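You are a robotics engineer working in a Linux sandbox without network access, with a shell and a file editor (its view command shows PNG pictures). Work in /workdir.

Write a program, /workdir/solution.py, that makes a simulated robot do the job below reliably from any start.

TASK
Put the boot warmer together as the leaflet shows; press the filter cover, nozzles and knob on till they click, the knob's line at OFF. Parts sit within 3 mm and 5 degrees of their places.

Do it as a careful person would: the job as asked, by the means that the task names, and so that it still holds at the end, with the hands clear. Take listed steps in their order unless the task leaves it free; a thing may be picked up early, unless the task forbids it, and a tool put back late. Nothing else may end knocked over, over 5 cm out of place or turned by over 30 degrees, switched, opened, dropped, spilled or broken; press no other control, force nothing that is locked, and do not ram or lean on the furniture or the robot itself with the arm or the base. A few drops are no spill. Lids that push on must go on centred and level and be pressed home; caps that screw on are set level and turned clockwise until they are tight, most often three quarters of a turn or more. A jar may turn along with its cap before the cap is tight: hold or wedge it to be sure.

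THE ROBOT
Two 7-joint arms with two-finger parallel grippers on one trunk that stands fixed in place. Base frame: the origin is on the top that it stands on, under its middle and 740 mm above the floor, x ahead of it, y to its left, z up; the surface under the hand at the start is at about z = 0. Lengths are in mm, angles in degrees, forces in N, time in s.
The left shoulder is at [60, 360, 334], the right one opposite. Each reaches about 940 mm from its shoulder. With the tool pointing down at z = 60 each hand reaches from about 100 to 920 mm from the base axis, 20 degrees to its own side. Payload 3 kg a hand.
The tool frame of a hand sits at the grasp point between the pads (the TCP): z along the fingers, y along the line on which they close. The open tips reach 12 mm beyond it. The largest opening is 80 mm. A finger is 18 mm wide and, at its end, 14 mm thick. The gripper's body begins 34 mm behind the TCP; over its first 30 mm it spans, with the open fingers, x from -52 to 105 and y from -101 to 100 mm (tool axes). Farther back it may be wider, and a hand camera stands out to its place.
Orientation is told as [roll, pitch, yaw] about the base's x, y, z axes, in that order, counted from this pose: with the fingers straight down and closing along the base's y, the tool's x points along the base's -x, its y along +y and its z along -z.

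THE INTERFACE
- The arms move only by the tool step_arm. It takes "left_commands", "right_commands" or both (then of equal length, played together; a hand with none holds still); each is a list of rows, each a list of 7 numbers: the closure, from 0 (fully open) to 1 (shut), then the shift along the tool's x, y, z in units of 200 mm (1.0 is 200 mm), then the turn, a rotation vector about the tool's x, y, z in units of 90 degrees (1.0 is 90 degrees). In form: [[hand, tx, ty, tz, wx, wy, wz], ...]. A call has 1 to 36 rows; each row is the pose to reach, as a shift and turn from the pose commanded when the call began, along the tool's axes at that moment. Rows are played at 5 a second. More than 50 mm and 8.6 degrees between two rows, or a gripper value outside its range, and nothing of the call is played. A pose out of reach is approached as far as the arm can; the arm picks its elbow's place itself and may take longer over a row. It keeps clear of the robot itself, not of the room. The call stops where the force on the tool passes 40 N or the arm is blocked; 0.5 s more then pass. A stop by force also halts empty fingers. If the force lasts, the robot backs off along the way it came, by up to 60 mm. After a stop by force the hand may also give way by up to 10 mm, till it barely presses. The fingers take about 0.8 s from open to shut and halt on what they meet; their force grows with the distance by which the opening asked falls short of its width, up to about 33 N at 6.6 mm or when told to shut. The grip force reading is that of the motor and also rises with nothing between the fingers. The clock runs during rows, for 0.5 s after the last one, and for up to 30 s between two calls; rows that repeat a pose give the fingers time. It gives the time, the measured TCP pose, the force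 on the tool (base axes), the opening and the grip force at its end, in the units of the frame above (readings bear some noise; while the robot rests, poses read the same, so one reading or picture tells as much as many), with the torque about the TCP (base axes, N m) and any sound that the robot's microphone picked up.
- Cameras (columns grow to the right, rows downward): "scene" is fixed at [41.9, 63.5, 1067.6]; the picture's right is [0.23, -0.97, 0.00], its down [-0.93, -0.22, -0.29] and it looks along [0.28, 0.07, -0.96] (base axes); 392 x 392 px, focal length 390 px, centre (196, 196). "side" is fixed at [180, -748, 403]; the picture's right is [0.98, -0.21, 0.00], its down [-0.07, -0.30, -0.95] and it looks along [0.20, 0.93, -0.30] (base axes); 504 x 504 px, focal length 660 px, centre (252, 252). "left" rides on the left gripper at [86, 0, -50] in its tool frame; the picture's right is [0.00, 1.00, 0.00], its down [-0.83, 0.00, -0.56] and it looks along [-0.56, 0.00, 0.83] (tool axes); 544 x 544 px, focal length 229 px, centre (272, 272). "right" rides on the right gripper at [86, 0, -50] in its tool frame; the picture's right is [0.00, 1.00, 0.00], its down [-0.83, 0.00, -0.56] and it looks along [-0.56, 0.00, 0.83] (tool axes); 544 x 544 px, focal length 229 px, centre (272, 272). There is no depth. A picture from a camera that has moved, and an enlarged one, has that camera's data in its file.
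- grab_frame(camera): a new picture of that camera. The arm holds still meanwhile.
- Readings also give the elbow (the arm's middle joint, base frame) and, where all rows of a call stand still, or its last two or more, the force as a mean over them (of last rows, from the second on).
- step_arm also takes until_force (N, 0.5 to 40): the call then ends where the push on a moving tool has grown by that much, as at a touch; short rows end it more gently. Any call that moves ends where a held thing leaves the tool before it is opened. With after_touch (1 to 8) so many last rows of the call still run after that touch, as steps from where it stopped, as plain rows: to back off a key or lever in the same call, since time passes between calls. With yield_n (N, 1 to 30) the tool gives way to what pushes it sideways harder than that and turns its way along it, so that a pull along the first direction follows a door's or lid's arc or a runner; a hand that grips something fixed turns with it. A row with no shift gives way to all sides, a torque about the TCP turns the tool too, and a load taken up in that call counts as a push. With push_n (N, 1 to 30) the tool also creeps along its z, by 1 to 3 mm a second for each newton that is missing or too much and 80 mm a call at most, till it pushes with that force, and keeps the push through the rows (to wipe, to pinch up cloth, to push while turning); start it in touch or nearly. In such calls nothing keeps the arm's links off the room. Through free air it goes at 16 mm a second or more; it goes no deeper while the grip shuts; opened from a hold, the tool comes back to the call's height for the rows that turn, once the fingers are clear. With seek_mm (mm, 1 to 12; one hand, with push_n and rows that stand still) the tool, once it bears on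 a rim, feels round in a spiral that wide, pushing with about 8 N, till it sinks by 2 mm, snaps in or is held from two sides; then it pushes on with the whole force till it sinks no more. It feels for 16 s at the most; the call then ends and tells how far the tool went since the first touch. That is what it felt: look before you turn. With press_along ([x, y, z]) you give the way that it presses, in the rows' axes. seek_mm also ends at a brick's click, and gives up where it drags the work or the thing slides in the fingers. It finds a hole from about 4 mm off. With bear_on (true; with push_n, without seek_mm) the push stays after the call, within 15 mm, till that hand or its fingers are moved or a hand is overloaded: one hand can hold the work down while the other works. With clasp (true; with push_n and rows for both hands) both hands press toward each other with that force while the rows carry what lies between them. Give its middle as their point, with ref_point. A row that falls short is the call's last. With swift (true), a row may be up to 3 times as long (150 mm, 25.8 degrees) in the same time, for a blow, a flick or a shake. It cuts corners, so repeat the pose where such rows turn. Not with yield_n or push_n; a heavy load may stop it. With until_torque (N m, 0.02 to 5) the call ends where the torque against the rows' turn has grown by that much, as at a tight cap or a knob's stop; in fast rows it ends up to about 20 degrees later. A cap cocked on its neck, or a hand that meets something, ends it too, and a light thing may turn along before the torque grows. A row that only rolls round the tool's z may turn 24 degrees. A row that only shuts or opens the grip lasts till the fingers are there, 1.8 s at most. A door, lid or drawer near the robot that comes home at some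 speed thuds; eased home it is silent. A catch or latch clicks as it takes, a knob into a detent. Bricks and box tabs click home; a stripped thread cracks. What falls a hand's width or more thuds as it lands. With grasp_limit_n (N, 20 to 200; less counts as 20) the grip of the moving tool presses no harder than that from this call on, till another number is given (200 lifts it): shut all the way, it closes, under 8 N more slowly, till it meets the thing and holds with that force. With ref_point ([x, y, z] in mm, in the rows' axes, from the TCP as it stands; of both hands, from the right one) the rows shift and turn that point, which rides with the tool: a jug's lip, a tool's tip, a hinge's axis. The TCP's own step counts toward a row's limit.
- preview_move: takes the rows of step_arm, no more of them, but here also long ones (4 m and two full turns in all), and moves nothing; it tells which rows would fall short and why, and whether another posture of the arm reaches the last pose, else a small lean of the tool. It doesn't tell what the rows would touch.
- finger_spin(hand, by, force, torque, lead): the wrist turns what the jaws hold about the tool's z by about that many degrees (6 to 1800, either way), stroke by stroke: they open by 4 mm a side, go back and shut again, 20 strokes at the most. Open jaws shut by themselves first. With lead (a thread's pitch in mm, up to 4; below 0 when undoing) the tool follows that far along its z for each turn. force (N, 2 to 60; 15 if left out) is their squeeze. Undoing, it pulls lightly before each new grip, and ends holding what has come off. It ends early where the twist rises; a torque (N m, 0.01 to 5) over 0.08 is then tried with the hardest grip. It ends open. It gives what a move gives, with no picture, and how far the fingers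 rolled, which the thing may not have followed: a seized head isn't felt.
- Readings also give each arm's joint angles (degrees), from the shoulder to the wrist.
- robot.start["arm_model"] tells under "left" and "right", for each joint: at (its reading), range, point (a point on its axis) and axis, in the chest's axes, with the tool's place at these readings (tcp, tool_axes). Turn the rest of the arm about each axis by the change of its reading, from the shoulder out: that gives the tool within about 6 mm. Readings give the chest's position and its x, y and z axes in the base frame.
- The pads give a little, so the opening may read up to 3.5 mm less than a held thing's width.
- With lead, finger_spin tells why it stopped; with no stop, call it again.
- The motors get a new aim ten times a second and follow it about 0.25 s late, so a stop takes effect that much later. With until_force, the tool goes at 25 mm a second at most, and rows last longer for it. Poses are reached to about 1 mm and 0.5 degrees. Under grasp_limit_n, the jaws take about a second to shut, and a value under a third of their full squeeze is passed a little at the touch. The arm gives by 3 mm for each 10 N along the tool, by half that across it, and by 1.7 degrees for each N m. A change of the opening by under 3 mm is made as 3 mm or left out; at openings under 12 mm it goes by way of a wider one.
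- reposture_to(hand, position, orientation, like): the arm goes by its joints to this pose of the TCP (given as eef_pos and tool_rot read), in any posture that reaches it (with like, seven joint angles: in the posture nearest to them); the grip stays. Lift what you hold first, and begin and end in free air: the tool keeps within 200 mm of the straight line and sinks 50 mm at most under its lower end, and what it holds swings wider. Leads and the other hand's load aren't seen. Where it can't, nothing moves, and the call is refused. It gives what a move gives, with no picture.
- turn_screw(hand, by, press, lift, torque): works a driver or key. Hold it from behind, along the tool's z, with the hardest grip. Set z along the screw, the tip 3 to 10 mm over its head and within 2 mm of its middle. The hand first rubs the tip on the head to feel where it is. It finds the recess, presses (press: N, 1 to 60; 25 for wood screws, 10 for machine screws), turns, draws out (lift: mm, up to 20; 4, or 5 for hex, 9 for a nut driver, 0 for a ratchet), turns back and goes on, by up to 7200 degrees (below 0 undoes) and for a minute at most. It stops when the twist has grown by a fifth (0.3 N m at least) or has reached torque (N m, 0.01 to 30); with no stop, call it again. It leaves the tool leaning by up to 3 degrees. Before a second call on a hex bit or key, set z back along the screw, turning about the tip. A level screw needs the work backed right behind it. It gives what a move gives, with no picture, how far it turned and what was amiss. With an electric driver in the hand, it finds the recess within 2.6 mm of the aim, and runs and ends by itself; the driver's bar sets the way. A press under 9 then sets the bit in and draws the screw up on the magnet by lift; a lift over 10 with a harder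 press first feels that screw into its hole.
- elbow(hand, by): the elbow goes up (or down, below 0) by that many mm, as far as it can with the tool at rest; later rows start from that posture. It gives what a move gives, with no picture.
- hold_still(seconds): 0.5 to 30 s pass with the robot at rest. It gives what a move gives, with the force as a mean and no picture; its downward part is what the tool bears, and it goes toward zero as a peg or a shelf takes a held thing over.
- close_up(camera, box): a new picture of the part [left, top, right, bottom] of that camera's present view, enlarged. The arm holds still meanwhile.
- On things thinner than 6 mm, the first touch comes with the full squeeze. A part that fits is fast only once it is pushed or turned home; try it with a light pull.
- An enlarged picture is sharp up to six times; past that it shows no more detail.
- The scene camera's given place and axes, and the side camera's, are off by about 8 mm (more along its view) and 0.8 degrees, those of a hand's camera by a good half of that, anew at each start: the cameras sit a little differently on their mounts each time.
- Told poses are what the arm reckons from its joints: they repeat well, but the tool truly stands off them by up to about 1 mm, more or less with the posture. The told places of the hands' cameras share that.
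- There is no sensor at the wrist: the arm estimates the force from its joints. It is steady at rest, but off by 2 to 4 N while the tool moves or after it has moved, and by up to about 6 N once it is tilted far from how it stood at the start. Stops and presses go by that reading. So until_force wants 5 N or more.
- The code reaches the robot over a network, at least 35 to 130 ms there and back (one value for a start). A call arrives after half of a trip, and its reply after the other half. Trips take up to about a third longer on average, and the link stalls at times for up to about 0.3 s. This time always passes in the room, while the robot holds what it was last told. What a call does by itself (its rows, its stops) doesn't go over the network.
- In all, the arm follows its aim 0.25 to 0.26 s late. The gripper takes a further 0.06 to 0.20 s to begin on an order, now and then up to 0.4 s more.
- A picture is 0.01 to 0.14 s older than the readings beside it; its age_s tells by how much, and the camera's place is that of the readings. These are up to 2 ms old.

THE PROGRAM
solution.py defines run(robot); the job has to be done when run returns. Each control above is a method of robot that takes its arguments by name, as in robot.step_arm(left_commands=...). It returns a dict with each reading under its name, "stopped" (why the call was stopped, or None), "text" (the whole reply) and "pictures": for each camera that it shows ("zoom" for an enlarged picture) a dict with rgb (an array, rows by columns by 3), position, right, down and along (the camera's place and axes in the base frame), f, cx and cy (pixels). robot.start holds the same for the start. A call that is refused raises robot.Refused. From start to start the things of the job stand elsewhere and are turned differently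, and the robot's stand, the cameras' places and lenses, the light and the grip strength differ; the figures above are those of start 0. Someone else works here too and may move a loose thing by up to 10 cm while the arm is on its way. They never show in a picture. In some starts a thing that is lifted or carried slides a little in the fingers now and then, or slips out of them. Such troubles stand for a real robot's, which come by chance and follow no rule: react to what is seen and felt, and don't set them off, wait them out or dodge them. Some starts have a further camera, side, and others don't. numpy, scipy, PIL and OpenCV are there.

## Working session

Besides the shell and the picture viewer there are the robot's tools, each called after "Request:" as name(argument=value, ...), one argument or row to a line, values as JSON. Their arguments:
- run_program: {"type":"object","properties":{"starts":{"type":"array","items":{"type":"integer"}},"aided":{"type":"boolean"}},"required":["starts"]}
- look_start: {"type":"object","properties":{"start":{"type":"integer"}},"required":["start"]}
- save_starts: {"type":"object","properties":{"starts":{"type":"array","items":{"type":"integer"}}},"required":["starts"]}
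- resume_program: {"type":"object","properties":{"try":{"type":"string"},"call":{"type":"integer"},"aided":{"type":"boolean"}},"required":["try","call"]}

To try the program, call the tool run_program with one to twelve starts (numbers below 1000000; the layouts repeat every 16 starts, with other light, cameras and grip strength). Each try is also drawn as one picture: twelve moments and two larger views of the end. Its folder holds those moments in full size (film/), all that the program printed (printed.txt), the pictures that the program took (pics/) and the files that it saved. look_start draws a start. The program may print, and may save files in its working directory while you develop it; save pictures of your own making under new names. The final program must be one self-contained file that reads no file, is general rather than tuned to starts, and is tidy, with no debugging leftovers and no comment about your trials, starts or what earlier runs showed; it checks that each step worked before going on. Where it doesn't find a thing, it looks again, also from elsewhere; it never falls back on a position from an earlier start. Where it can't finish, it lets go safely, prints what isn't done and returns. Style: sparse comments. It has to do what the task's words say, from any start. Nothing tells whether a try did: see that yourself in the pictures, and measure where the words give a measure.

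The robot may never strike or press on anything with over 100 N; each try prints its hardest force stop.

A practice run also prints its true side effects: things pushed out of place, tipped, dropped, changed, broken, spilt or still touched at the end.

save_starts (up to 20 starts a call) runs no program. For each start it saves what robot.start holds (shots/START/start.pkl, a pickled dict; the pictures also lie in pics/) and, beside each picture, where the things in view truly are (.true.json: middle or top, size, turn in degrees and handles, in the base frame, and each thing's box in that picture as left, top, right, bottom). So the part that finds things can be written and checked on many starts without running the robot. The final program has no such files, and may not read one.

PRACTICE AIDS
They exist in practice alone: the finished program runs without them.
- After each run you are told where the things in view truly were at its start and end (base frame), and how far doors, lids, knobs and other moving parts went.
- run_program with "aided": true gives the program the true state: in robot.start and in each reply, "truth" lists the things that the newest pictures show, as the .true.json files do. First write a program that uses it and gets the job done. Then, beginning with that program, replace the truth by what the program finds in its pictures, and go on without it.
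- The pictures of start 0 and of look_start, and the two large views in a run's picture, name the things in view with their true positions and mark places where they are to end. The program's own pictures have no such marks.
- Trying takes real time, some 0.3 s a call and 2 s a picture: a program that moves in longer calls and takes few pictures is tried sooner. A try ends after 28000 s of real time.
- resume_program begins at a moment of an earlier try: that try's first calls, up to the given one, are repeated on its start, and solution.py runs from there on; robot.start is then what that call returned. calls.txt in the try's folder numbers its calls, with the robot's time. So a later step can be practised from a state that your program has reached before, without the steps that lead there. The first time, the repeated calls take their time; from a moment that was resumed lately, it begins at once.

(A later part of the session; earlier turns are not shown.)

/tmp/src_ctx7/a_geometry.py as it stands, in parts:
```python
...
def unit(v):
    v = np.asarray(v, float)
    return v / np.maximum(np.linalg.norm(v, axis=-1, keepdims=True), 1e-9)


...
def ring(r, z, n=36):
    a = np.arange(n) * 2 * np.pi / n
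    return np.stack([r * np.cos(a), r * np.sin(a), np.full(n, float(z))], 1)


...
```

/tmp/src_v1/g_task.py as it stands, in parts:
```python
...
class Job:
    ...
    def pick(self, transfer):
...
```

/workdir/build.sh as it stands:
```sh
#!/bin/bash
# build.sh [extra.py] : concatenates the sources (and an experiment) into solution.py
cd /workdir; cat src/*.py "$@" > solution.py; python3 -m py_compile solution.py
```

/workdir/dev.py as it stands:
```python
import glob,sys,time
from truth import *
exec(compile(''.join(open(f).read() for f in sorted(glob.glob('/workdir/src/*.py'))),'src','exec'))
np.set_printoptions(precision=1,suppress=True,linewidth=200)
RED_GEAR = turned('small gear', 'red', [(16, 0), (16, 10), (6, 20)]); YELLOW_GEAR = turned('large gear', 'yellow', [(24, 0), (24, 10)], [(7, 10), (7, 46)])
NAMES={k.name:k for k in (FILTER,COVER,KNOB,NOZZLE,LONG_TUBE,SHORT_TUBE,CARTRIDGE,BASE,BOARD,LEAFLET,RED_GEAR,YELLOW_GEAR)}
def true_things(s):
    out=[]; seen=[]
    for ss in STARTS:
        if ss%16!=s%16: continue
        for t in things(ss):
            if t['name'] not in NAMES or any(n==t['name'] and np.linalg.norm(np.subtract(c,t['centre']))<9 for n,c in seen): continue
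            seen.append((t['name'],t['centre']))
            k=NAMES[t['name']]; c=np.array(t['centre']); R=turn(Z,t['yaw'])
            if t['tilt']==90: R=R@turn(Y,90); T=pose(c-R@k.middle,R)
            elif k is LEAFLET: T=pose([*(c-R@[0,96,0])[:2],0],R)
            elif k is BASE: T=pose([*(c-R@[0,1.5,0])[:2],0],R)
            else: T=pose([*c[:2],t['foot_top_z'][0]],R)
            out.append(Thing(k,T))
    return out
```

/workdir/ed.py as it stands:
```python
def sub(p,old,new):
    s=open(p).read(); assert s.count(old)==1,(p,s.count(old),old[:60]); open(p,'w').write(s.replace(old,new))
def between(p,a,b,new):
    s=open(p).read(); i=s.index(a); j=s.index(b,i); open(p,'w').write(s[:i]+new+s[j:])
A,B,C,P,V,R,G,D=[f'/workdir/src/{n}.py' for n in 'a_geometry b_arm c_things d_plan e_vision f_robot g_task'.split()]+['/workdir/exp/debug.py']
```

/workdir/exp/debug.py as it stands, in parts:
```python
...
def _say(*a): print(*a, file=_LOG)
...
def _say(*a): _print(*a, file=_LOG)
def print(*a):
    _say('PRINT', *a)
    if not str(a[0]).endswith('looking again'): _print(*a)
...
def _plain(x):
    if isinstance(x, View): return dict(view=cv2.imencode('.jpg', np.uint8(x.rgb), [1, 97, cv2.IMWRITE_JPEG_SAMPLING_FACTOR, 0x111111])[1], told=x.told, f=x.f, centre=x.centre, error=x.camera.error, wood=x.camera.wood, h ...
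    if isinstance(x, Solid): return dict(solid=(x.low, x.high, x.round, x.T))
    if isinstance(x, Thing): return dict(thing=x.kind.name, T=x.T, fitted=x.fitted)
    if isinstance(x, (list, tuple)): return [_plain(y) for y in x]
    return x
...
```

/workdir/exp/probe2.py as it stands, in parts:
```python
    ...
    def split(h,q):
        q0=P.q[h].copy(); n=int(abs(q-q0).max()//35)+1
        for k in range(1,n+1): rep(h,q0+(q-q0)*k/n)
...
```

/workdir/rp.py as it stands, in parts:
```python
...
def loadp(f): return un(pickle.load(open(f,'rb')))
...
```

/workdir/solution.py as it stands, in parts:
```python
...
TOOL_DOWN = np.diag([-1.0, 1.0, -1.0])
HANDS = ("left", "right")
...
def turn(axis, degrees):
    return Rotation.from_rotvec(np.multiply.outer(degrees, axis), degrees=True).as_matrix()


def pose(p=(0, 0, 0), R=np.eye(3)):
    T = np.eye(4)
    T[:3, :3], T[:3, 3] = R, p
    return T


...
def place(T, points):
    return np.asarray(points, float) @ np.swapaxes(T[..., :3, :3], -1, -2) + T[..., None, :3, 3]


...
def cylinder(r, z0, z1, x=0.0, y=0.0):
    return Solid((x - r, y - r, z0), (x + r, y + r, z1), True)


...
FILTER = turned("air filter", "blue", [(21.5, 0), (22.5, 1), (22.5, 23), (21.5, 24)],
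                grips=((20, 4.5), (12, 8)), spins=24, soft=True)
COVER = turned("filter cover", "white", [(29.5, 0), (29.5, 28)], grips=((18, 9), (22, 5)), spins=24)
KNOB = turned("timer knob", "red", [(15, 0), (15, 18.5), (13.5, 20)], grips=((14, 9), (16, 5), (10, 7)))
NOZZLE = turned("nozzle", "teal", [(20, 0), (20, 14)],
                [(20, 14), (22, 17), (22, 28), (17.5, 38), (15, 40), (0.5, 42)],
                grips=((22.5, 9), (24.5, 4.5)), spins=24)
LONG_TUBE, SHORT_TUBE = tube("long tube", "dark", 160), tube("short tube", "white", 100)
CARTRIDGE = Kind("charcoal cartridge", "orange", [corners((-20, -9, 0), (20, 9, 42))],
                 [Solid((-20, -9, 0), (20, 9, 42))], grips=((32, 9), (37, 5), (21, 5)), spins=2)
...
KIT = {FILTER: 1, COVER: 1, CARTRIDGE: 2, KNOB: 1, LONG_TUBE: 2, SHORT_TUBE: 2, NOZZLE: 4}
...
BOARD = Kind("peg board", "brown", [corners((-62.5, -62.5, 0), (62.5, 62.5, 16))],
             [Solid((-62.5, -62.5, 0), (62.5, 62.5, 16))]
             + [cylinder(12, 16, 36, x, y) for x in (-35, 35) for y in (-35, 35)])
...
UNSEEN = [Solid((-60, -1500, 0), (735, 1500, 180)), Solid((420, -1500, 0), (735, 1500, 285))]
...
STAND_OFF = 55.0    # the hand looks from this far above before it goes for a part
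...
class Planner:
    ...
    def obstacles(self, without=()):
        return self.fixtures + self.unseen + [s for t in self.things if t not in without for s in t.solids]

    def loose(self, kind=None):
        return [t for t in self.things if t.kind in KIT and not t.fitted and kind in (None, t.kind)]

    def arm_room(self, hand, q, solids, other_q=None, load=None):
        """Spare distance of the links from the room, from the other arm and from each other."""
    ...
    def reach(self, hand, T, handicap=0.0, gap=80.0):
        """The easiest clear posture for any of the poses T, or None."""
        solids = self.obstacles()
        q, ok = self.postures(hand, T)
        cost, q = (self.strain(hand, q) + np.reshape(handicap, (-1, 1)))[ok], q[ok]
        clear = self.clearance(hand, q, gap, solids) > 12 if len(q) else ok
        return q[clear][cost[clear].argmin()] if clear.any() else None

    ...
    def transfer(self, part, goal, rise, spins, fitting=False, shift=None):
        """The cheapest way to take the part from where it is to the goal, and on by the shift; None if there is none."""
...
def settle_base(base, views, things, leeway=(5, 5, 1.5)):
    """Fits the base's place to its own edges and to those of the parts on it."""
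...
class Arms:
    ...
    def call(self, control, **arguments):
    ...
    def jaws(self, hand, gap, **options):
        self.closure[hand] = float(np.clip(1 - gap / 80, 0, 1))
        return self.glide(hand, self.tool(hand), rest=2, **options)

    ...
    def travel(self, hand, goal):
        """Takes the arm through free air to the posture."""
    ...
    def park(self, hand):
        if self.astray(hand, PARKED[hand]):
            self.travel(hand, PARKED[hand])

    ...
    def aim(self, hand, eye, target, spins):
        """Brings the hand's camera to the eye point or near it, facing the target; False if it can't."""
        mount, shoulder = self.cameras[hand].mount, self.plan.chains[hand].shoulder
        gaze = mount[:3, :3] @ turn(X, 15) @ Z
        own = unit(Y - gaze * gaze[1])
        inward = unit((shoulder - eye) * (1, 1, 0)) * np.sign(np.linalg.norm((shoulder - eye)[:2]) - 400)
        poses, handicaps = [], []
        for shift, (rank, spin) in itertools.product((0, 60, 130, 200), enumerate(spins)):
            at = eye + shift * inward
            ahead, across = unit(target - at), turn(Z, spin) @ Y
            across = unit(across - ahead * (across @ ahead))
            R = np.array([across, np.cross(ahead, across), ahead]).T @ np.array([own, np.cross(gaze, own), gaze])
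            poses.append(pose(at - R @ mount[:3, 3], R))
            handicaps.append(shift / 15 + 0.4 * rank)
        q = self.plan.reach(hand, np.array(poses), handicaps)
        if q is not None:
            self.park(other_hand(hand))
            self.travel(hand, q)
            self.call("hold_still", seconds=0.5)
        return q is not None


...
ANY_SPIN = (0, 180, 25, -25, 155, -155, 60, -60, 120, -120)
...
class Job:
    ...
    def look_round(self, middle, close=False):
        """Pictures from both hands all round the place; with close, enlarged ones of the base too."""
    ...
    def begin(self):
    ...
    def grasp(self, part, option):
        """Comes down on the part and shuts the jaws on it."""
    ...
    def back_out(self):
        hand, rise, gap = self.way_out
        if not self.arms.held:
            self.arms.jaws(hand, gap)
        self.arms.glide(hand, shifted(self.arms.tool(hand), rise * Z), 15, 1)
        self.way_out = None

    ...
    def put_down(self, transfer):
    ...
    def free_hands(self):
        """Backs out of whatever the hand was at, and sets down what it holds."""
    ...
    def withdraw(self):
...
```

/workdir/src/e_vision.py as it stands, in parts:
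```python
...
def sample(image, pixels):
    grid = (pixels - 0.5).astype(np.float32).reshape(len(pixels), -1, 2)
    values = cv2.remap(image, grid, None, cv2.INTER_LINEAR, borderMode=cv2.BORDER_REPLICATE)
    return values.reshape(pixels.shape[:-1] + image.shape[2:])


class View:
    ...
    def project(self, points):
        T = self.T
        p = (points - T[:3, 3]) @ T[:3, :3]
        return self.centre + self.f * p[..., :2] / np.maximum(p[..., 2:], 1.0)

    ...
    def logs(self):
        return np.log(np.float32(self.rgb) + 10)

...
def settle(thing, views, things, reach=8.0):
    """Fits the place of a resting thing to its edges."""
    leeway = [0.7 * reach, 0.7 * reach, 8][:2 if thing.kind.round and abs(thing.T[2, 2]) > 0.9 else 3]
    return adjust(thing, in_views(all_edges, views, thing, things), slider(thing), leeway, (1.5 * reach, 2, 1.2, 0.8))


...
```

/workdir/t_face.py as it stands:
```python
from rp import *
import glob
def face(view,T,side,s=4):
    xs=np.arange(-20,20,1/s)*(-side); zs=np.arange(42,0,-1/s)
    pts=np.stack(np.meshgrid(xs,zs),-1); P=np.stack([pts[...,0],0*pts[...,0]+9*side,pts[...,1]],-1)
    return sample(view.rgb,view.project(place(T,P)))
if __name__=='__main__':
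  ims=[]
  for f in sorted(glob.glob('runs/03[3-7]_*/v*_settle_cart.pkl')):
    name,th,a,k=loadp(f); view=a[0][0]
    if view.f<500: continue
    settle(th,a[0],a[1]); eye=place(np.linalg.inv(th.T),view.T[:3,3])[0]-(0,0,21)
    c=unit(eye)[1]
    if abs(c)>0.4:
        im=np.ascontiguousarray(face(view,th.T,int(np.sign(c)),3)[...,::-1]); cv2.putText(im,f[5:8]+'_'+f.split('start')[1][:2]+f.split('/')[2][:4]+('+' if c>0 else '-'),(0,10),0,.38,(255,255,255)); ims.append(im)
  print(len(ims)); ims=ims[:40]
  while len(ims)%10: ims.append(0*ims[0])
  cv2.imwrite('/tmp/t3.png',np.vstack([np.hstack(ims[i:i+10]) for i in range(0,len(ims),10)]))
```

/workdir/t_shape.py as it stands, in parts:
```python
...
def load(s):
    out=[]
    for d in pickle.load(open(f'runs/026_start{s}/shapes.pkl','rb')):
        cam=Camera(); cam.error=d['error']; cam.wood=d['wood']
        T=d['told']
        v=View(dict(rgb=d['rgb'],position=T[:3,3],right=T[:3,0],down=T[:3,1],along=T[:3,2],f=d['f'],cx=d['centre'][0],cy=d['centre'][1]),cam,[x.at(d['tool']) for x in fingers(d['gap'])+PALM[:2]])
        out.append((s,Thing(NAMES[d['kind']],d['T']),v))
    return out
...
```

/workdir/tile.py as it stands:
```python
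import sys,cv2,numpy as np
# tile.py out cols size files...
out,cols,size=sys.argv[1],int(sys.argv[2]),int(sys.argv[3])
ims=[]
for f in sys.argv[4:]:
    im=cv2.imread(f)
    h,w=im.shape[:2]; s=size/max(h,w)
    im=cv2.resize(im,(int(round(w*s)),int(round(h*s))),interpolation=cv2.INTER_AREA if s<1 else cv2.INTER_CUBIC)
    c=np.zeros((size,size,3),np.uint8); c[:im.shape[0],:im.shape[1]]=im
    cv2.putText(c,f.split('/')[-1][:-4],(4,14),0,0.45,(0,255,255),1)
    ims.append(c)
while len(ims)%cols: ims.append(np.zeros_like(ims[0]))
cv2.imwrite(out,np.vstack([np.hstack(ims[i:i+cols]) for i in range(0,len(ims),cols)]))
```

View /tmp/t3.png

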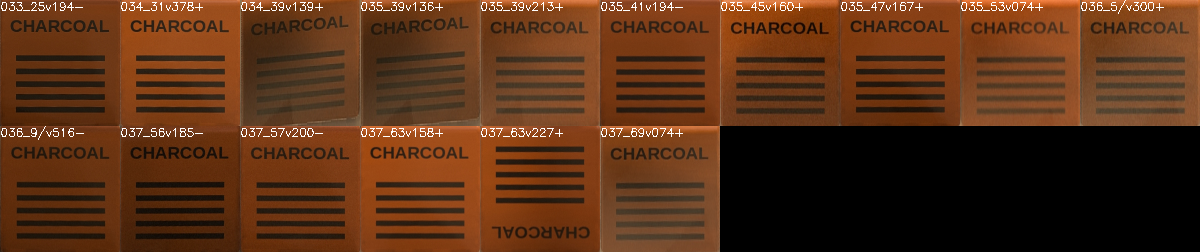

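```bash
cd /workdir
cat > exp/drop.py <<'EOF'


def _truth(job):
    return [t for t in job.arms.reading.get('truth', [])]

def drop_parts(job, rng, parts, odd=(35, 120)):
    arms, plan = job.arms, job.plan
    for part in parts:
        try:
            t = plan.transfer(part, part.T, STAND_OFF, 24)
            if not t or t.cost > 22: continue
            hand = t.pick.hand
            job.grasp(part, t.pick); job.way_back = t; job.back_out()
            for _ in range(30):
                where = rng.random(); base = plan.base.T
                board = [b for b in plan.things if b.kind is BOARD]
                if where < 0.2: p = place(base, (rng.uniform(-170, 170), rng.uniform(-100, 80), 60))[0]
                elif where < 0.3 and board: p = board[0].middle + (*rng.uniform(-70, 70, 2), 8)
                else: p = plan.bare_table[rng.integers(len(plan.bare_table))]
                if not 200 < p[0] < 540 or np.linalg.norm((p - base[:3, 3])[:2]) > 380: continue
                R = turn(Z, rng.uniform(0, 360)) @ TOOL_DOWN @ turn(Y, rng.uniform(*odd)) @ turn(Z, rng.uniform(-30, 30))
                T = pose(p + rng.uniform(90, 150) * Z, R)
                q = plan.reach(hand, T[None])
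                if q is not None and plan.arm_room(hand, q[None], plan.obstacles((part,)), load=place(arms.grip, part.kind.shell))[0] > 10: break
            else:
                job.put_down(t); continue
            arms.travel(hand, q)
            _say('DROP', part.kind.name, T[:3, 3])
            arms.held = None; arms.jaws(hand, 79); arms.call('hold_still', seconds=1.5)
            part.T = pose(p)
            plan.unseen = plan.unseen + [cylinder(70, 0, p[2] + 45, *p[:2])]
        except Trouble as e:
            try: job.free_hands()
            except Trouble: pass
EOF
cat > exp/collect.py <<'EOF'


def run(robot):
    job = Job(robot); job.begin(); arms, plan = job.arms, job.plan
    rng = np.random.default_rng(int(abs(robot.start['left_eef_pos'][0] * 10)))
    parts = plan.loose(CARTRIDGE) + plan.loose(KNOB) + plan.loose(COVER) + plan.loose(NOZZLE)[:3] + plan.loose(FILTER) + [plan.loose(LONG_TUBE)[0], plan.loose(SHORT_TUBE)[0]]
    drop_parts(job, rng, parts)
    for hand in HANDS: arms.park(hand)
    plan.unseen = list(UNSEEN)
    truth = {}
    def note():
        for t in _truth(job):
            m = np.array(t.get('middle', t.get('top')))
            truth[t['name'], tuple((m / 6).round())] = t
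    pic = arms.picture
    def picture(*a, **k):
        v = pic(*a, **k); note(); return v
    arms.picture = picture
    views, zooms = job.look_round(plan.base.T[:3, 3], True)
    settle_base(plan.base, zooms, [], (8, 8, 2))
    _pickle.dump((_plain(views), _plain([plan.base]), list(truth.values())), open('after.pkl', 'wb'))
    names = {k.name: k for k in KIT}; before = [t for t in plan.loose() if t not in parts]
    for n, t in enumerate(list(truth.values())):
        if t['name'] not in names: continue
        kind, m = names[t['name']], np.array(t.get('middle', t.get('top')), float)
        if m[2] < -20 or any(np.linalg.norm(b.middle - m) < 5 for b in before): continue
        shots = []
        for az in (180, 60, 300):
            eye = m * (1, 1, 0) + 240 * turn(Z, az) @ X + 370 * Z
            for hand in sorted(HANDS, key=lambda h: abs(np.linalg.norm((eye - plan.chains[h].shoulder)[:2]) - 450)):
                try:
                    if arms.aim(hand, eye, m, ANY_SPIN):
                        shots.append(pic(hand, m + 0.5 * np.linalg.norm(kind.size) * np.vstack([np.eye(3), -np.eye(3)]), 15)); break
                except Trouble: pass
        _pickle.dump((t, _plain(shots)), open(f'near{n:02d}.pkl', 'wb'))
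        for k, v in enumerate(shots): cv2.imwrite(f'near{n:02d}_{k}.jpg', v.rgb[..., ::-1])
    job.withdraw()
EOF
python3 - <<'EOF'
import json,glob
print(json.dumps(json.load(open(glob.glob('/workdir/shots/7/pics/*scene.true.json')[0])))[:700])
EOF
cp solution.py /tmp/solution_037.py; ./build.sh exp/debug.py exp/drop.py exp/collect.py
```

```text
{"time_s": 0.0, "things": [{"name": "warmer base", "centre": [359.0, 115.0, 43.0], "size": [330.0, 163.0, 86.0], "yaw": -90.0, "tilt": 0, "foot_top_z": [0.0, 86.0], "box": [193, 102, 301, 219]}, {"name": "long tube", "centre": [325.0, 379.0, 32.0], "size": [32.0, 32.0, 160.0], "yaw": -93.0, "tilt": 90, "foot_top_z": [13.0, 51.0], "box": [161, 83, 210, 118]}, {"name": "long tube", "centre": [481.0, 47.0, 80.0], "size": [32.0, 32.0, 160.0], "yaw": 112.0, "tilt": 0, "foot_top_z": [0.0, 160.0], "box": [284, 137, 310, 162]}, {"name": "short tube", "centre": [155.0, 254.0, 50.0], "size": [32.0, 32.0, 100.0], "yaw": 163.0, "tilt": 0, "foot_top_z": [0.0, 100.0], "box": [157, 153, 171, 171]}, {"name"
```

```bash
cd /workdir && sed -i "s/t.get('middle', t.get('top'))/t['centre']/g" exp/collect.py && python3 - <<'EOF'
import sys; sys.path.insert(0,'/workdir')
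from ed import *
sub('/workdir/exp/drop.py',"    return [t for t in job.arms.reading.get('truth', [])]","    t = job.arms.reading.get('truth', [])\n    return [x for x in (t['things'] if isinstance(t, dict) else t) if 'centre' in x]")
EOF
./build.sh exp/debug.py exp/drop.py exp/collect.py; grep -h confirm runs/03[57]_*/debug.txt | grep -v knob | awk '{print $2,$3,$(NF-1),$NF}' | sort | uniq -c | sort -k2 | awk '{printf "%s; ", $0}' | tr -s ' '
```

```text
 1 long tube 1.56 True; 1 long tube 1.62 True; 1 long tube 1.71 True; 1 short tube 1.04 True; 1 short tube 1.46 True; 2 short tube 1.48 True; 1 short tube 1.51 True; 
```

Request:
run_program(
  starts=[0,3,4,6,14],
  aided=true,
)

```text
start 0: the program ran to its end; ended at 425 s after 294 calls; force stops 0; side effects: none; picture: runs/038_start0/film.png
truly, at the start (base frame, mm): warmer base middle [362.0, 135.0, 43.0], turned -88.0 degrees; long tube middle [215.0, 473.0, 80.0], turned -73.0 degrees; long tube middle [380.0, 480.0, 80.0], turned -34.0 degrees; short tube middle [467.0, 420.0, 50.0], turned -5.0 degrees; short tube middle [485.0, 74.0, 50.0], turned 74.0 degrees; charcoal cartridge middle [233.0, 304.0, 21.0], turned 122.0 degrees; charcoal cartridge middle [275.0, 390.0, 21.0], turned -83.0 degrees; air filter middle [169.0, 231.0, 12.0], turned 66.0 degrees; nozzle middle [355.0, -102.0, 21.0], turned 13.0 degrees; nozzle middle [339.0, -199.0, 21.0], turned 8.0 degrees; nozzle middle [429.0, -97.0, 21.0], turned -107.0 degrees; nozzle middle [460.0, -220.0, 21.0], turned 50.0 degrees; filter cover middle [188.0, 94.0, 14.0], turned 146.0 degrees; timer knob middle [282.0, -69.0, 10.0], turned -32.0 degrees; leaflet middle [617.0, 115.0, 133.0], turned -90.0 degrees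; peg board middle [378.0, 380.0, 18.0], turned -90.0 degrees
truly, at the end (base frame, mm):

start 3: the program ran to its end; ended at 761 s after 511 calls; force stops 0; side effects: bd grille on the floor; picture: runs/038_start3/film.png
truly, at the start (base frame, mm): warmer base middle [328.0, 132.0, 43.0], turned -91.0 degrees; long tube middle [181.0, 377.0, 80.0], turned 56.0 degrees; long tube middle [254.0, 335.0, 80.0], turned -124.0 degrees; short tube middle [342.0, 489.0, 50.0], turned 127.0 degrees; short tube middle [132.0, 211.0, 50.0], turned 145.0 degrees; charcoal cartridge middle [164.0, 452.0, 21.0], turned 43.0 degrees; charcoal cartridge middle [456.0, 255.0, 21.0], turned -136.0 degrees; air filter middle [157.0, 114.0, 12.0], turned -87.0 degrees; nozzle middle [363.0, -141.0, 21.0], turned -65.0 degrees; nozzle middle [217.0, -211.0, 21.0], turned -65.0 degrees; nozzle middle [476.0, -140.0, 21.0], turned 162.0 degrees; nozzle middle [375.0, -246.0, 21.0], turned -169.0 degrees; filter cover middle [164.0, -28.0, 14.0], turned 155.0 degrees; timer knob middle [290.0, -90.0, 10.0], turned 82.0 degrees; peg board middle [378.0, 380.0, 18.0], turned -90.0 degrees; leaflet middle [617.0, 115.0, 133.0], turned -90.0 degrees
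truly, at the end (base frame, mm): warmer base middle [328.0, 132.0, 43.0], turned -91.0 degrees; long tube middle [181.0, 377.0, 80.0], turned 56.0 degrees; long tube middle [187.0, -199.0, 16.0], turned 76.0 degrees; short tube middle [342.0, 489.0, 50.0], turned 127.0 degrees; short tube middle [137.0, 210.0, 50.0], turned 146.0 degrees; charcoal cartridge middle [164.0, 452.0, 21.0], turned 43.0 degrees; charcoal cartridge middle [496.0, 205.0, 9.0], turned 86.0 degrees; air filter middle [367.0, -3.0, 103.0], turned -110.0 degrees; nozzle middle [363.0, -141.0, 21.0], turned -65.0 degrees; nozzle middle [174.0, -292.0, 22.0], turned 64.0 degrees; nozzle middle [495.0, 16.0, 22.0], turned -51.0 degrees; nozzle middle [375.0, -246.0, 21.0], turned -169.0 degrees; filter cover middle [403.0, 430.0, -710.0], turned 79.0 degrees; timer knob middle [285.0, -106.0, 10.0], turned 79.0 degrees

start 4: the program ran to its end; ended at 796 s after 532 calls; force stops 0; side effects: bd knob on the floor; picture: runs/038_start4/film.png
truly, at the start (base frame, mm): warmer base middle [371.0, 233.0, 43.0], turned -91.0 degrees; long tube middle [167.0, 440.0, 80.0], turned 10.0 degrees; long tube middle [352.0, 582.0, 80.0], turned 124.0 degrees; short tube middle [244.0, 377.0, 50.0], turned -100.0 degrees; short tube middle [240.0, 439.0, 50.0], turned -67.0 degrees; charcoal cartridge middle [530.0, 552.0, 21.0], turned -110.0 degrees; charcoal cartridge middle [254.0, 516.0, 21.0], turned -158.0 degrees; air filter middle [183.0, 247.0, 12.0], turned 27.0 degrees; nozzle middle [324.0, 0.0, 21.0], turned 81.0 degrees; nozzle middle [297.0, -110.0, 21.0], turned 78.0 degrees; nozzle middle [407.0, 5.0, 21.0], turned 36.0 degrees; nozzle middle [496.0, -109.0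, 21.0], turned -96.0 degrees; filter cover middle [167.0, 159.0, 14.0], turned 17.0 degrees; timer knob middle [150.0, 65.0, 10.0], turned 161.0 degrees; leaflet middle [584.0, 273.0, 133.0], turned -87.0 degrees
truly, at the end (base frame, mm): warmer base middle [371.0, 233.0, 43.0], turned -91.0 degrees; long tube middle [167.0, 440.0, 80.0], turned 10.0 degrees; long tube middle [467.0, 155.0, 16.0], turned -179.0 degrees; short tube middle [413.0, -116.0, 50.0], turned 151.0 degrees; short tube middle [240.0, 439.0, 50.0], turned -67.0 degrees; charcoal cartridge middle [369.0, 338.0, 83.0], turned -42.0 degrees; charcoal cartridge middle [254.0, 516.0, 21.0], turned -158.0 degrees; air filter middle [329.0, 206.0, 88.0], turned 63.0 degrees; nozzle middle [324.0, 0.0, 21.0], turned 81.0 degrees; nozzle middle [297.0, -110.0, 21.0], turned 78.0 degrees; nozzle middle [407.0, 5.0, 21.0], turned 36.0 degrees; nozzle middle [480.0, -79.0, 21.0], turned 99.0 degrees; filter cover middle [230.0, 129.0, 14.0], turned 17.0 degrees; timer knob middle [-1047.0, -1071.0, -725.0], turned -132.0 degrees

start 6: the program ran to its end; ended at 690 s after 490 calls; force stops 0; side effects: none; picture: runs/038_start6/film.png
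truly, at the start (base frame, mm): warmer base middle [350.0, 396.0, 43.0], turned -88.0 degrees; long tube middle [485.0, 451.0, 80.0], turned -66.0 degrees; long tube middle [199.0, 416.0, 80.0], turned -144.0 degrees; short tube middle [441.0, 763.0, 50.0], turned 175.0 degrees; short tube middle [407.0, 647.0, 50.0], turned 13.0 degrees; charcoal cartridge middle [212.0, 700.0, 21.0], turned 80.0 degrees; charcoal cartridge middle [197.0, 592.0, 21.0], turned 24.0 degrees; air filter middle [103.0, 577.0, 12.0], turned -1.0 degrees; nozzle middle [226.0, 182.0, 21.0], turned -117.0 degrees; nozzle middle [339.0, 53.0, 21.0], turned 51.0 degrees; nozzle middle [376.0, 175.0, 21.0], turned -95.0 degrees; nozzle middle [536.0, 108.0, 21.0], turned 42.0 degrees; filter cover middle [125.0, 220.0, 14.0], turned 85.0 degrees; timer knob middle [207.0, 83.0, 10.0], turned 178.0 degrees; large gear middle [408.0, -97.0, 23.0], turned -76.0 degrees; small gear middle [358.0, -23.0, 10.0], turned -79.0 degrees
truly, at the end (base frame, mm): warmer base middle [350.0, 396.0, 43.0], turned -88.0 degrees; long tube middle [485.0, 454.0, 80.0], turned -66.0 degrees; long tube middle [199.0, 416.0, 80.0], turned -144.0 degrees; short tube middle [441.0, 763.0, 50.0], turned 175.0 degrees; short tube middle [407.0, 647.0, 50.0], turned 13.0 degrees; charcoal cartridge middle [465.0, 430.0, 20.0], turned -24.0 degrees; charcoal cartridge middle [125.0, 565.0, 20.0], turned 54.0 degrees; air filter middle [87.0, 585.0, 12.0], turned -7.0 degrees; nozzle middle [226.0, 182.0, 21.0], turned -117.0 degrees; nozzle middle [326.0, 662.0, 38.0], turned 112.0 degrees; nozzle middle [376.0, 175.0, 21.0], turned -95.0 degrees; nozzle middle [538.0, 108.0, 21.0], turned 42.0 degrees; filter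 cover middle [306.0, 248.0, 92.0], turned 150.0 degrees; timer knob middle [474.0, 154.0, 10.0], turned -92.0 degrees

start 14: the program ran to its end; ended at 769 s after 527 calls; force stops 0; side effects: bd tube2 on the floor; picture: runs/038_start14/film.png
truly, at the start (base frame, mm): warmer base middle [399.0, 107.0, 43.0], turned -93.0 degrees; long tube middle [233.0, 411.0, 80.0], turned -46.0 degrees; long tube middle [467.0, 470.0, 80.0], turned -120.0 degrees; short tube middle [178.0, 289.0, 50.0], turned 5.0 degrees; short tube middle [291.0, 488.0, 50.0], turned -83.0 degrees; charcoal cartridge middle [193.0, 97.0, 21.0], turned -3.0 degrees; charcoal cartridge middle [481.0, 347.0, 21.0], turned -160.0 degrees; air filter middle [189.0, 171.0, 12.0], turned 164.0 degrees; nozzle middle [194.0, -77.0, 21.0], turned -54.0 degrees; nozzle middle [290.0, -223.0, 21.0], turned -42.0 degrees; nozzle middle [467.0, -127.0, 21.0], turned 142.0 degrees; nozzle middle [551.0, -203.0, 21.0], turned 112.0 degrees; filter cover middle [178.0, 27.0, 14.0], turned -179.0 degrees; timer knob middle [324.0, -150.0, 10.0], turned 177.0 degrees; leaflet middle [617.0, 115.0, 133.0], turned -90.0 degrees; peg board middle [378.0, 380.0, 18.0], turned -90.0 degrees
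truly, at the end (base frame, mm): warmer base middle [399.0, 107.0, 43.0], turned -93.0 degrees; long tube middle [233.0, 411.0, 80.0], turned -46.0 degrees; long tube middle [466.0, 470.0, 80.0], turned -120.0 degrees; short tube middle [-467.0, -127.0, -724.0], turned 94.0 degrees; short tube middle [291.0, 488.0, 50.0], turned -83.0 degrees; charcoal cartridge middle [371.0, 129.0, 86.0], turned -122.0 degrees; charcoal cartridge middle [356.0, 244.0, 71.0], turned 20.0 degrees; air filter middle [397.0, -139.0, 12.0], turned 149.0 degrees; nozzle middle [194.0, -77.0, 21.0], turned -54.0 degrees; nozzle middle [680.0, -132.0, 22.0], turned 54.0 degrees; nozzle middle [467.0, -127.0, 21.0], turned 142.0 degrees; nozzle middle [551.0, -203.0, 21.0], turned 112.0 degrees; filter cover middle [416.0, -187.0, 14.0], turned -93.0 degrees; timer knob middle [440.0, 108.0, 77.0], turned 46.0 degrees
```

```bash
cd /workdir && cat runs/038_start0/printed.txt | tail -5; grep -c DROP runs/038_*/debug.txt; ls runs/038_*/near*_0.jpg | wc -l; cat > /tmp/l.py <<'EOF'
import pickle,glob,cv2,numpy as np
rows=[]
for f in sorted(glob.glob('/workdir/runs/038_*/near*.pkl')):
    t,shots=pickle.load(open(f,'rb')); print(f.split('start')[1],t['name'],t['centre'],t['tilt'],len(shots))
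    ims=[cv2.resize(cv2.imdecode(s['view'],1)[...,::-1],(160,160),interpolation=cv2.INTER_AREA) for s in shots]
    while len(ims)<3: ims.append(np.zeros((160,160,3),np.uint8))
    im=np.ascontiguousarray(np.hstack(ims)); cv2.putText(im,f.split('start')[1][:-4]+' '+str(t['tilt']),(2,12),0,.45,(0,255,255)); rows.append(im)
while len(rows)%4: rows.append(0*rows[0])
cv2.imwrite('/tmp/t3.png',np.vstack([np.hstack(rows[i:i+4]) for i in range(0,len(rows),4)]))
EOF
python3 /tmp/l.py | wc -l
```

```text
runs/038_start0/debug.txt:7
runs/038_start14/debug.txt:7
runs/038_start3/debug.txt:5
runs/038_start4/debug.txt:5
runs/038_start6/debug.txt:5
37
37
```

View /tmp/t3.png

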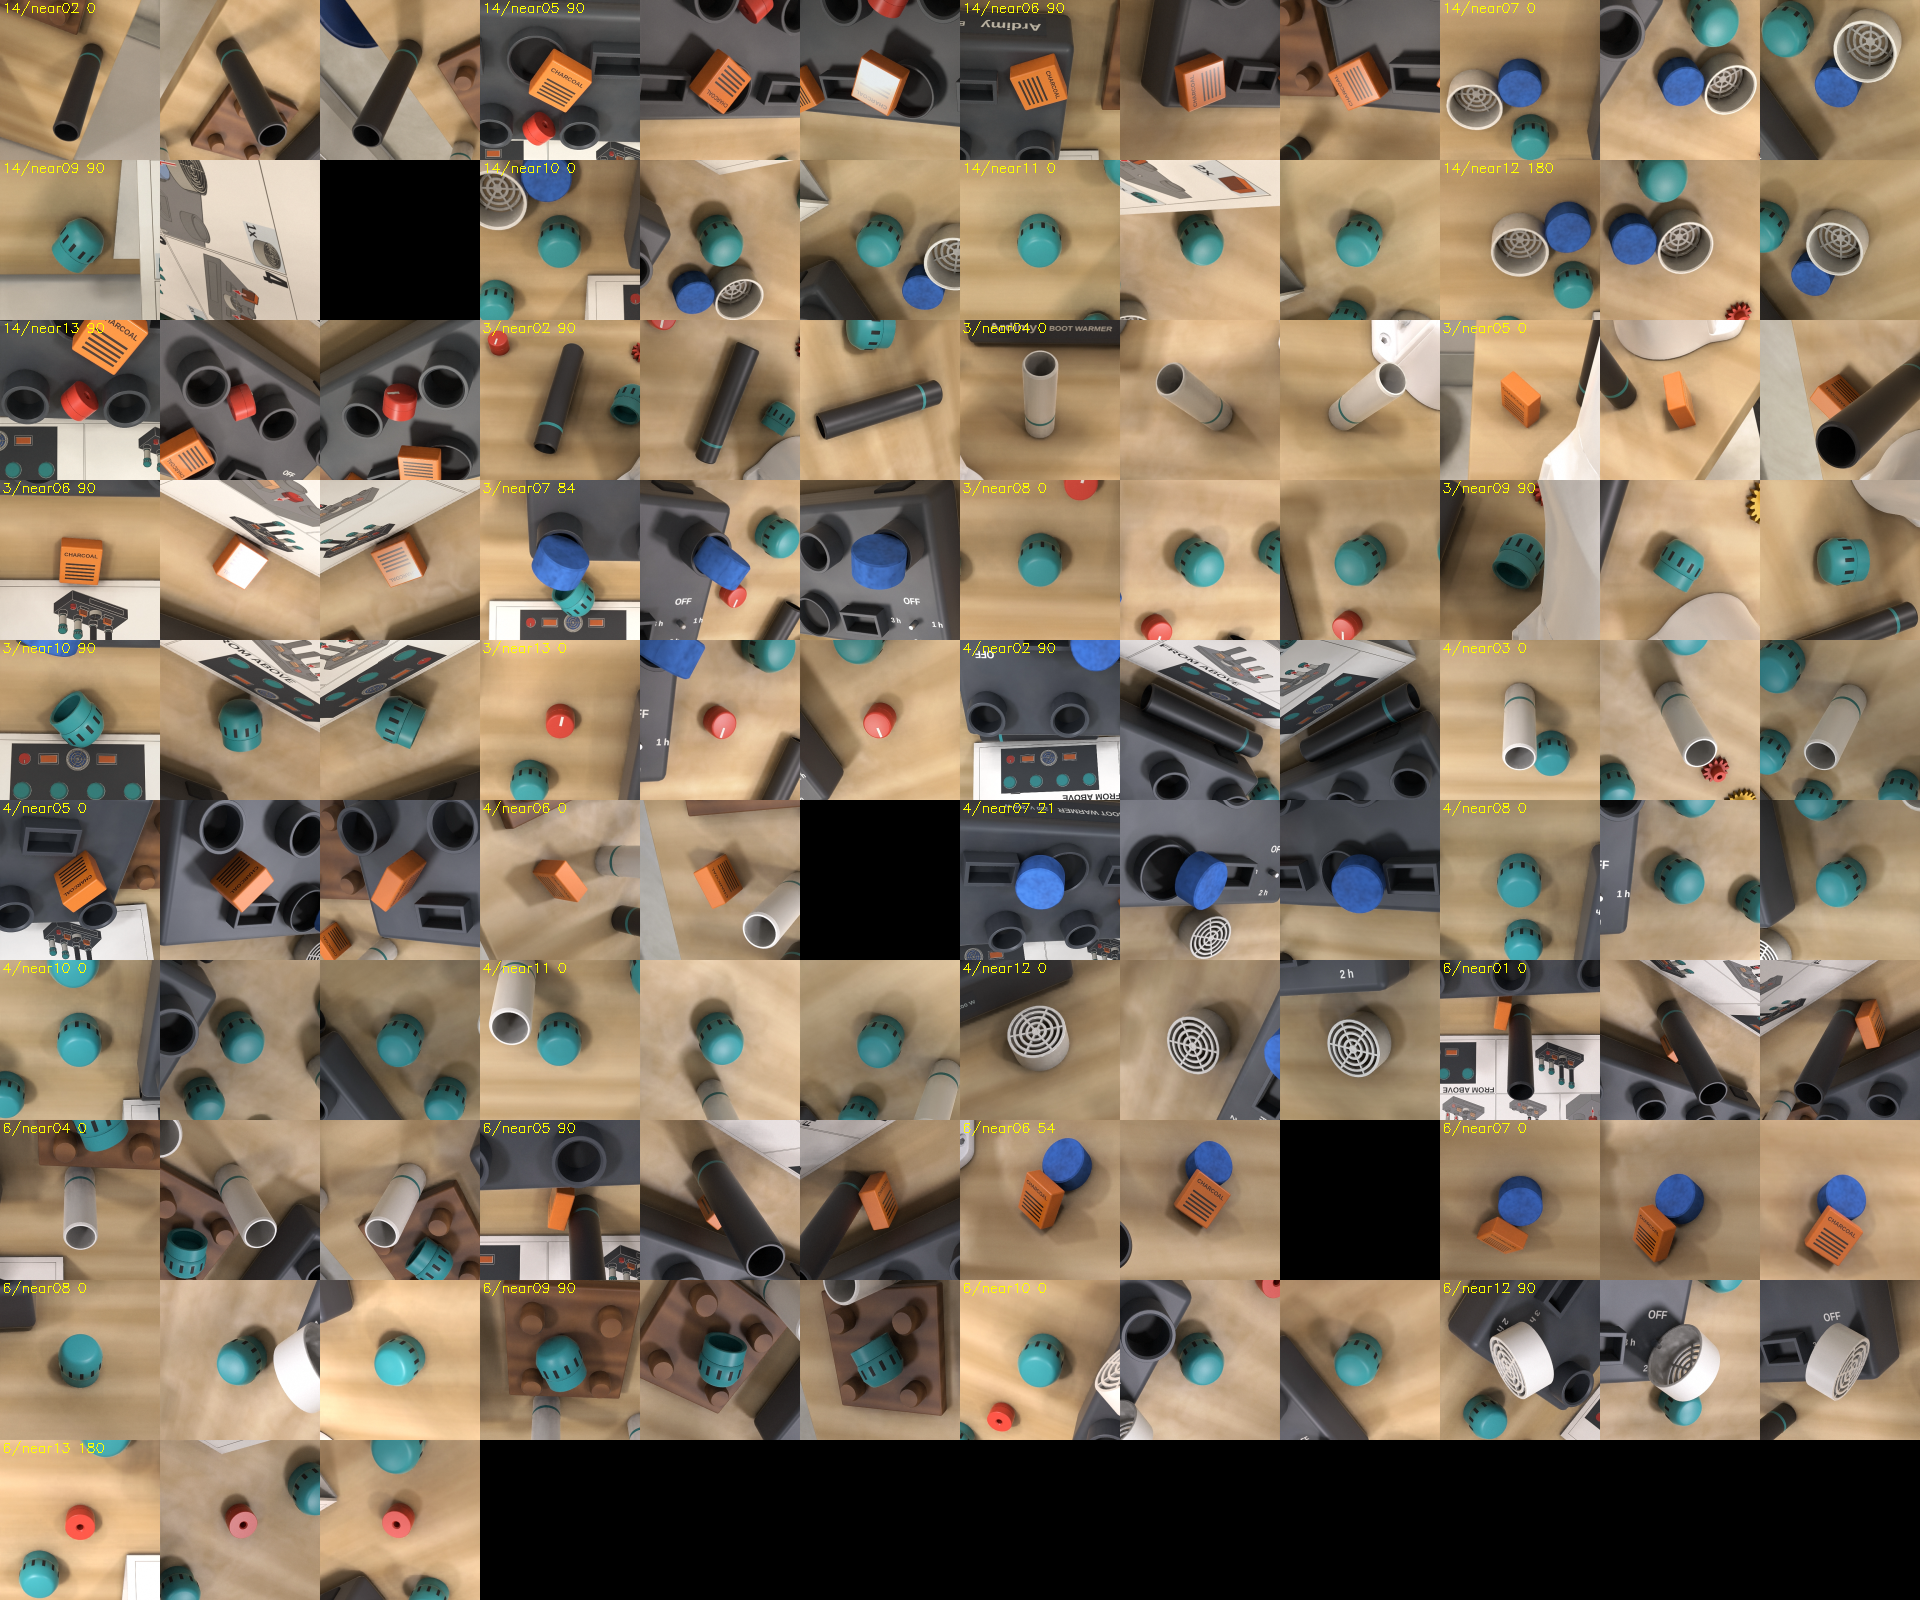

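```bash
cd /workdir && tail -4 runs/038_start0/debug.txt | cut -c1-200; ls runs/038_start0 | grep -v "^v\|^p" | tr '\n' ' '; python3 tile.py /tmp/t2.png 4 360 runs/038_start4/near12_0.jpg runs/038_start14/near12_0.jpg runs/038_start6/near12_0.jpg runs/038_start6/near12_1.jpg runs/038_start6/near13_0.jpg runs/038_start3/near13_1.jpg runs/038_start14/near13_0.jpg runs/038_start3/near10_0.jpg; cat > /tmp/prof.py <<'EOF'
import sys; sys.path.insert(0,'/workdir')
from t_face import *
for f in ['runs/037_start63/v158_settle_cart.pkl','runs/037_start57/v200_settle_cart.pkl','runs/035_start47/v167_settle_cart.pkl']:
    name,th,a,k=loadp('/workdir/'+f); view=a[0][0]; settle(th,a[0],a[1]); c=unit(place(np.linalg.inv(th.T),view.T[:3,3])[0]-(0,0,21))[1]
    im=np.float32(face(view,th.T,int(np.sign(c)),10))[...,0]
    p=im[:,100:300].mean(1); d=p<(p.max()+p.min())/2
    print('z edges',np.round(42-np.flatnonzero(np.diff(d))/10-.05,1))
    rows=np.flatnonzero(d); rows=rows[rows>150]; q=im[rows].mean(0); print('x',np.flatnonzero(np.diff(q<(q.max()+q.min())/2))/10-20)
EOF
python3 /tmp/prof.py
```

```text
  #233 t353.4 step l {'grasp_limit_n': 200} [467.8 420.3  83.4] F [-0.2  0.2  0.6] gap 31.5 32.5   
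  #234 t354.9 step l  [467.6 420.5 138.8] F [-0.6  1.  -0.4] gap 31.5 33.1   
DROP short tube [220.  280.  145.4]
  #239 t362.9 step l  [219.9 280.1 145.1] F [-4.4 -1.9  1.4] gap 78.9 0.0  HEARD thud 
after.pkl calls.txt debug.txt film film.png solution.py stock053.pkl z edges [35.1 31.4 23.6 21.6 19.2 17.2 15.  13.  10.8  8.7  6.7  4.3  0.6]
x [-14.9  14.6]
z edges [34.8 31.2 23.4 21.3 19.  17.  14.8 12.8 10.6  8.6  6.6  4.2  1.1]
x [-20.  -14.7  14.8]
z edges [35.2 31.6 23.6 21.6 19.3 17.2 15.2 13.  11.   8.7  6.8]
x [-15.   14.7]
```

View /tmp/t2.png

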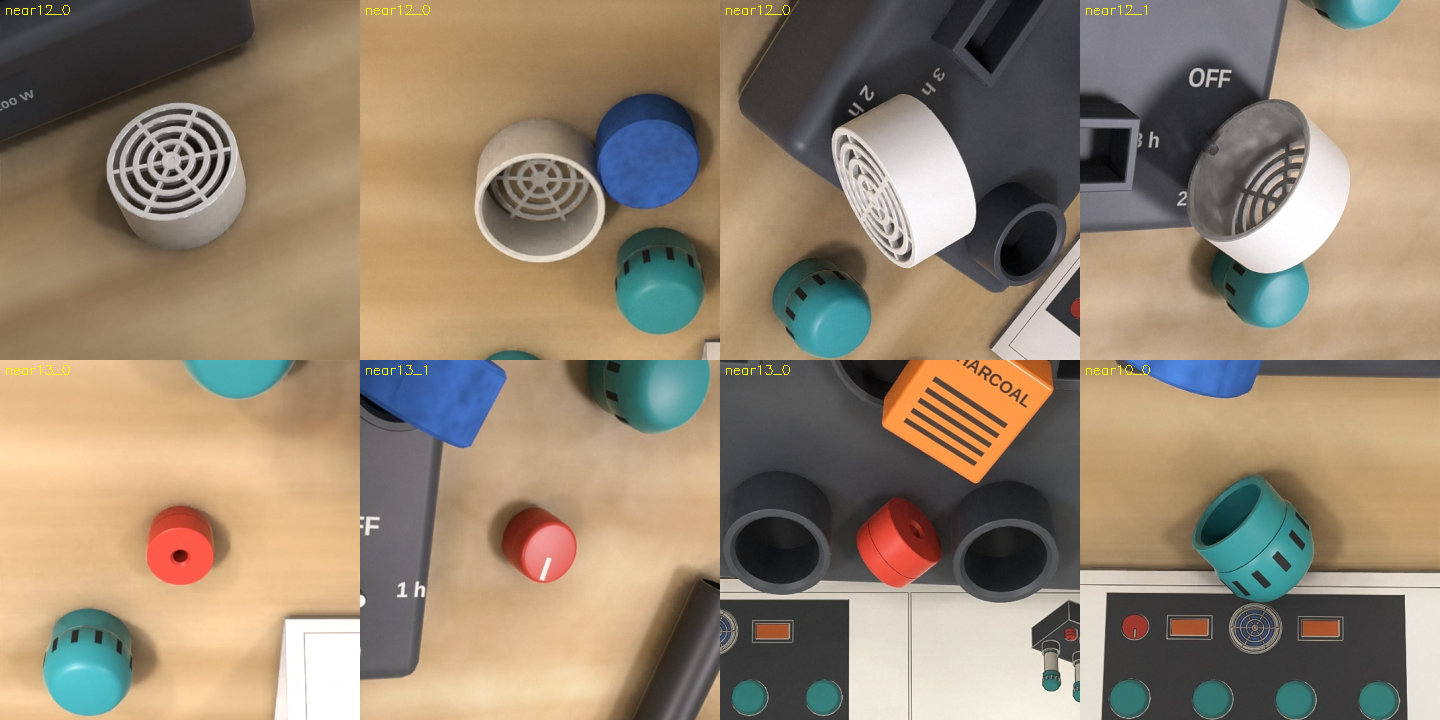

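```bash
cd /workdir && export OMP_NUM_THREADS=1 && cat > /tmp/prof.py <<'EOF'
import sys; sys.path.insert(0,'/workdir')
from rp import *
import glob
for f in sorted(glob.glob('/workdir/runs/037_*/v*_settle_cove.pkl'))[:40]:
    name,th,a,k=loadp(f); view=a[0][0]
    if view.f<500: continue
    settle(th,a[0],a[1]); rs=np.arange(0,30,0.1)
    p=np.median(sample(view.logs.mean(2),view.project(place(th.T,np.array([ring(r,28,72) for r in rs])))),1)
    d=np.gradient(gaussian_filter1d(p,2)); 
    print([(round(rs[i],1),'+' if d[i]>0 else '-') for i in range(1,len(d)-1) if abs(d[i])>0.015 and abs(d[i])>=abs(d[i-1]) and abs(d[i])>abs(d[i+1])].__repr__().replace('np.float64','').replace("'",'').replace('(','').replace(')','').replace(', ',' '))
EOF
python3 /tmp/prof.py | head -5; python3 - <<'EOF'
import pickle
v,b,t=pickle.load(open('/workdir/runs/038_start0/after.pkl','rb')); print(len(v),len(t))
import cv2,numpy as np
cv2.imwrite('/tmp/t2.png',np.hstack([cv2.imdecode(x['view'],1)[...,::-1] for x in v[3:5]]))
EOF
```

```text
[4.7 - 7.9 + 11.0 - 11.7 - 12.2 + 12.7 - 14.5 + 17.5 - 18.3 + 19.1 - 19.6 + 20.7 + 23.6 - 25.1 - 26.4 + 29.5 -]
[4.8 - 7.7 + 11.2 - 12.8 - 14.3 + 17.5 - 20.6 + 23.7 - 26.3 + 29.6 -]
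[1.6 - 4.6 - 5.3 - 6.2 - 7.9 + 11.0 - 11.7 - 12.2 + 12.6 - 13.1 + 14.4 + 17.4 - 18.4 + 18.9 - 19.5 + 20.6 + 23.6 - 26.3 + 29.4 -]
[4.5 - 8.0 + 11.0 - 11.7 - 12.2 + 12.7 - 13.1 + 14.5 + 17.5 - 18.3 + 19.5 + 20.7 + 23.7 - 26.4 + 29.6 -]
[4.6 - 8.0 + 11.0 - 12.9 + 14.5 + 17.5 - 19.8 + 20.7 + 23.7 - 26.4 + 29.5 -]
10 0
```

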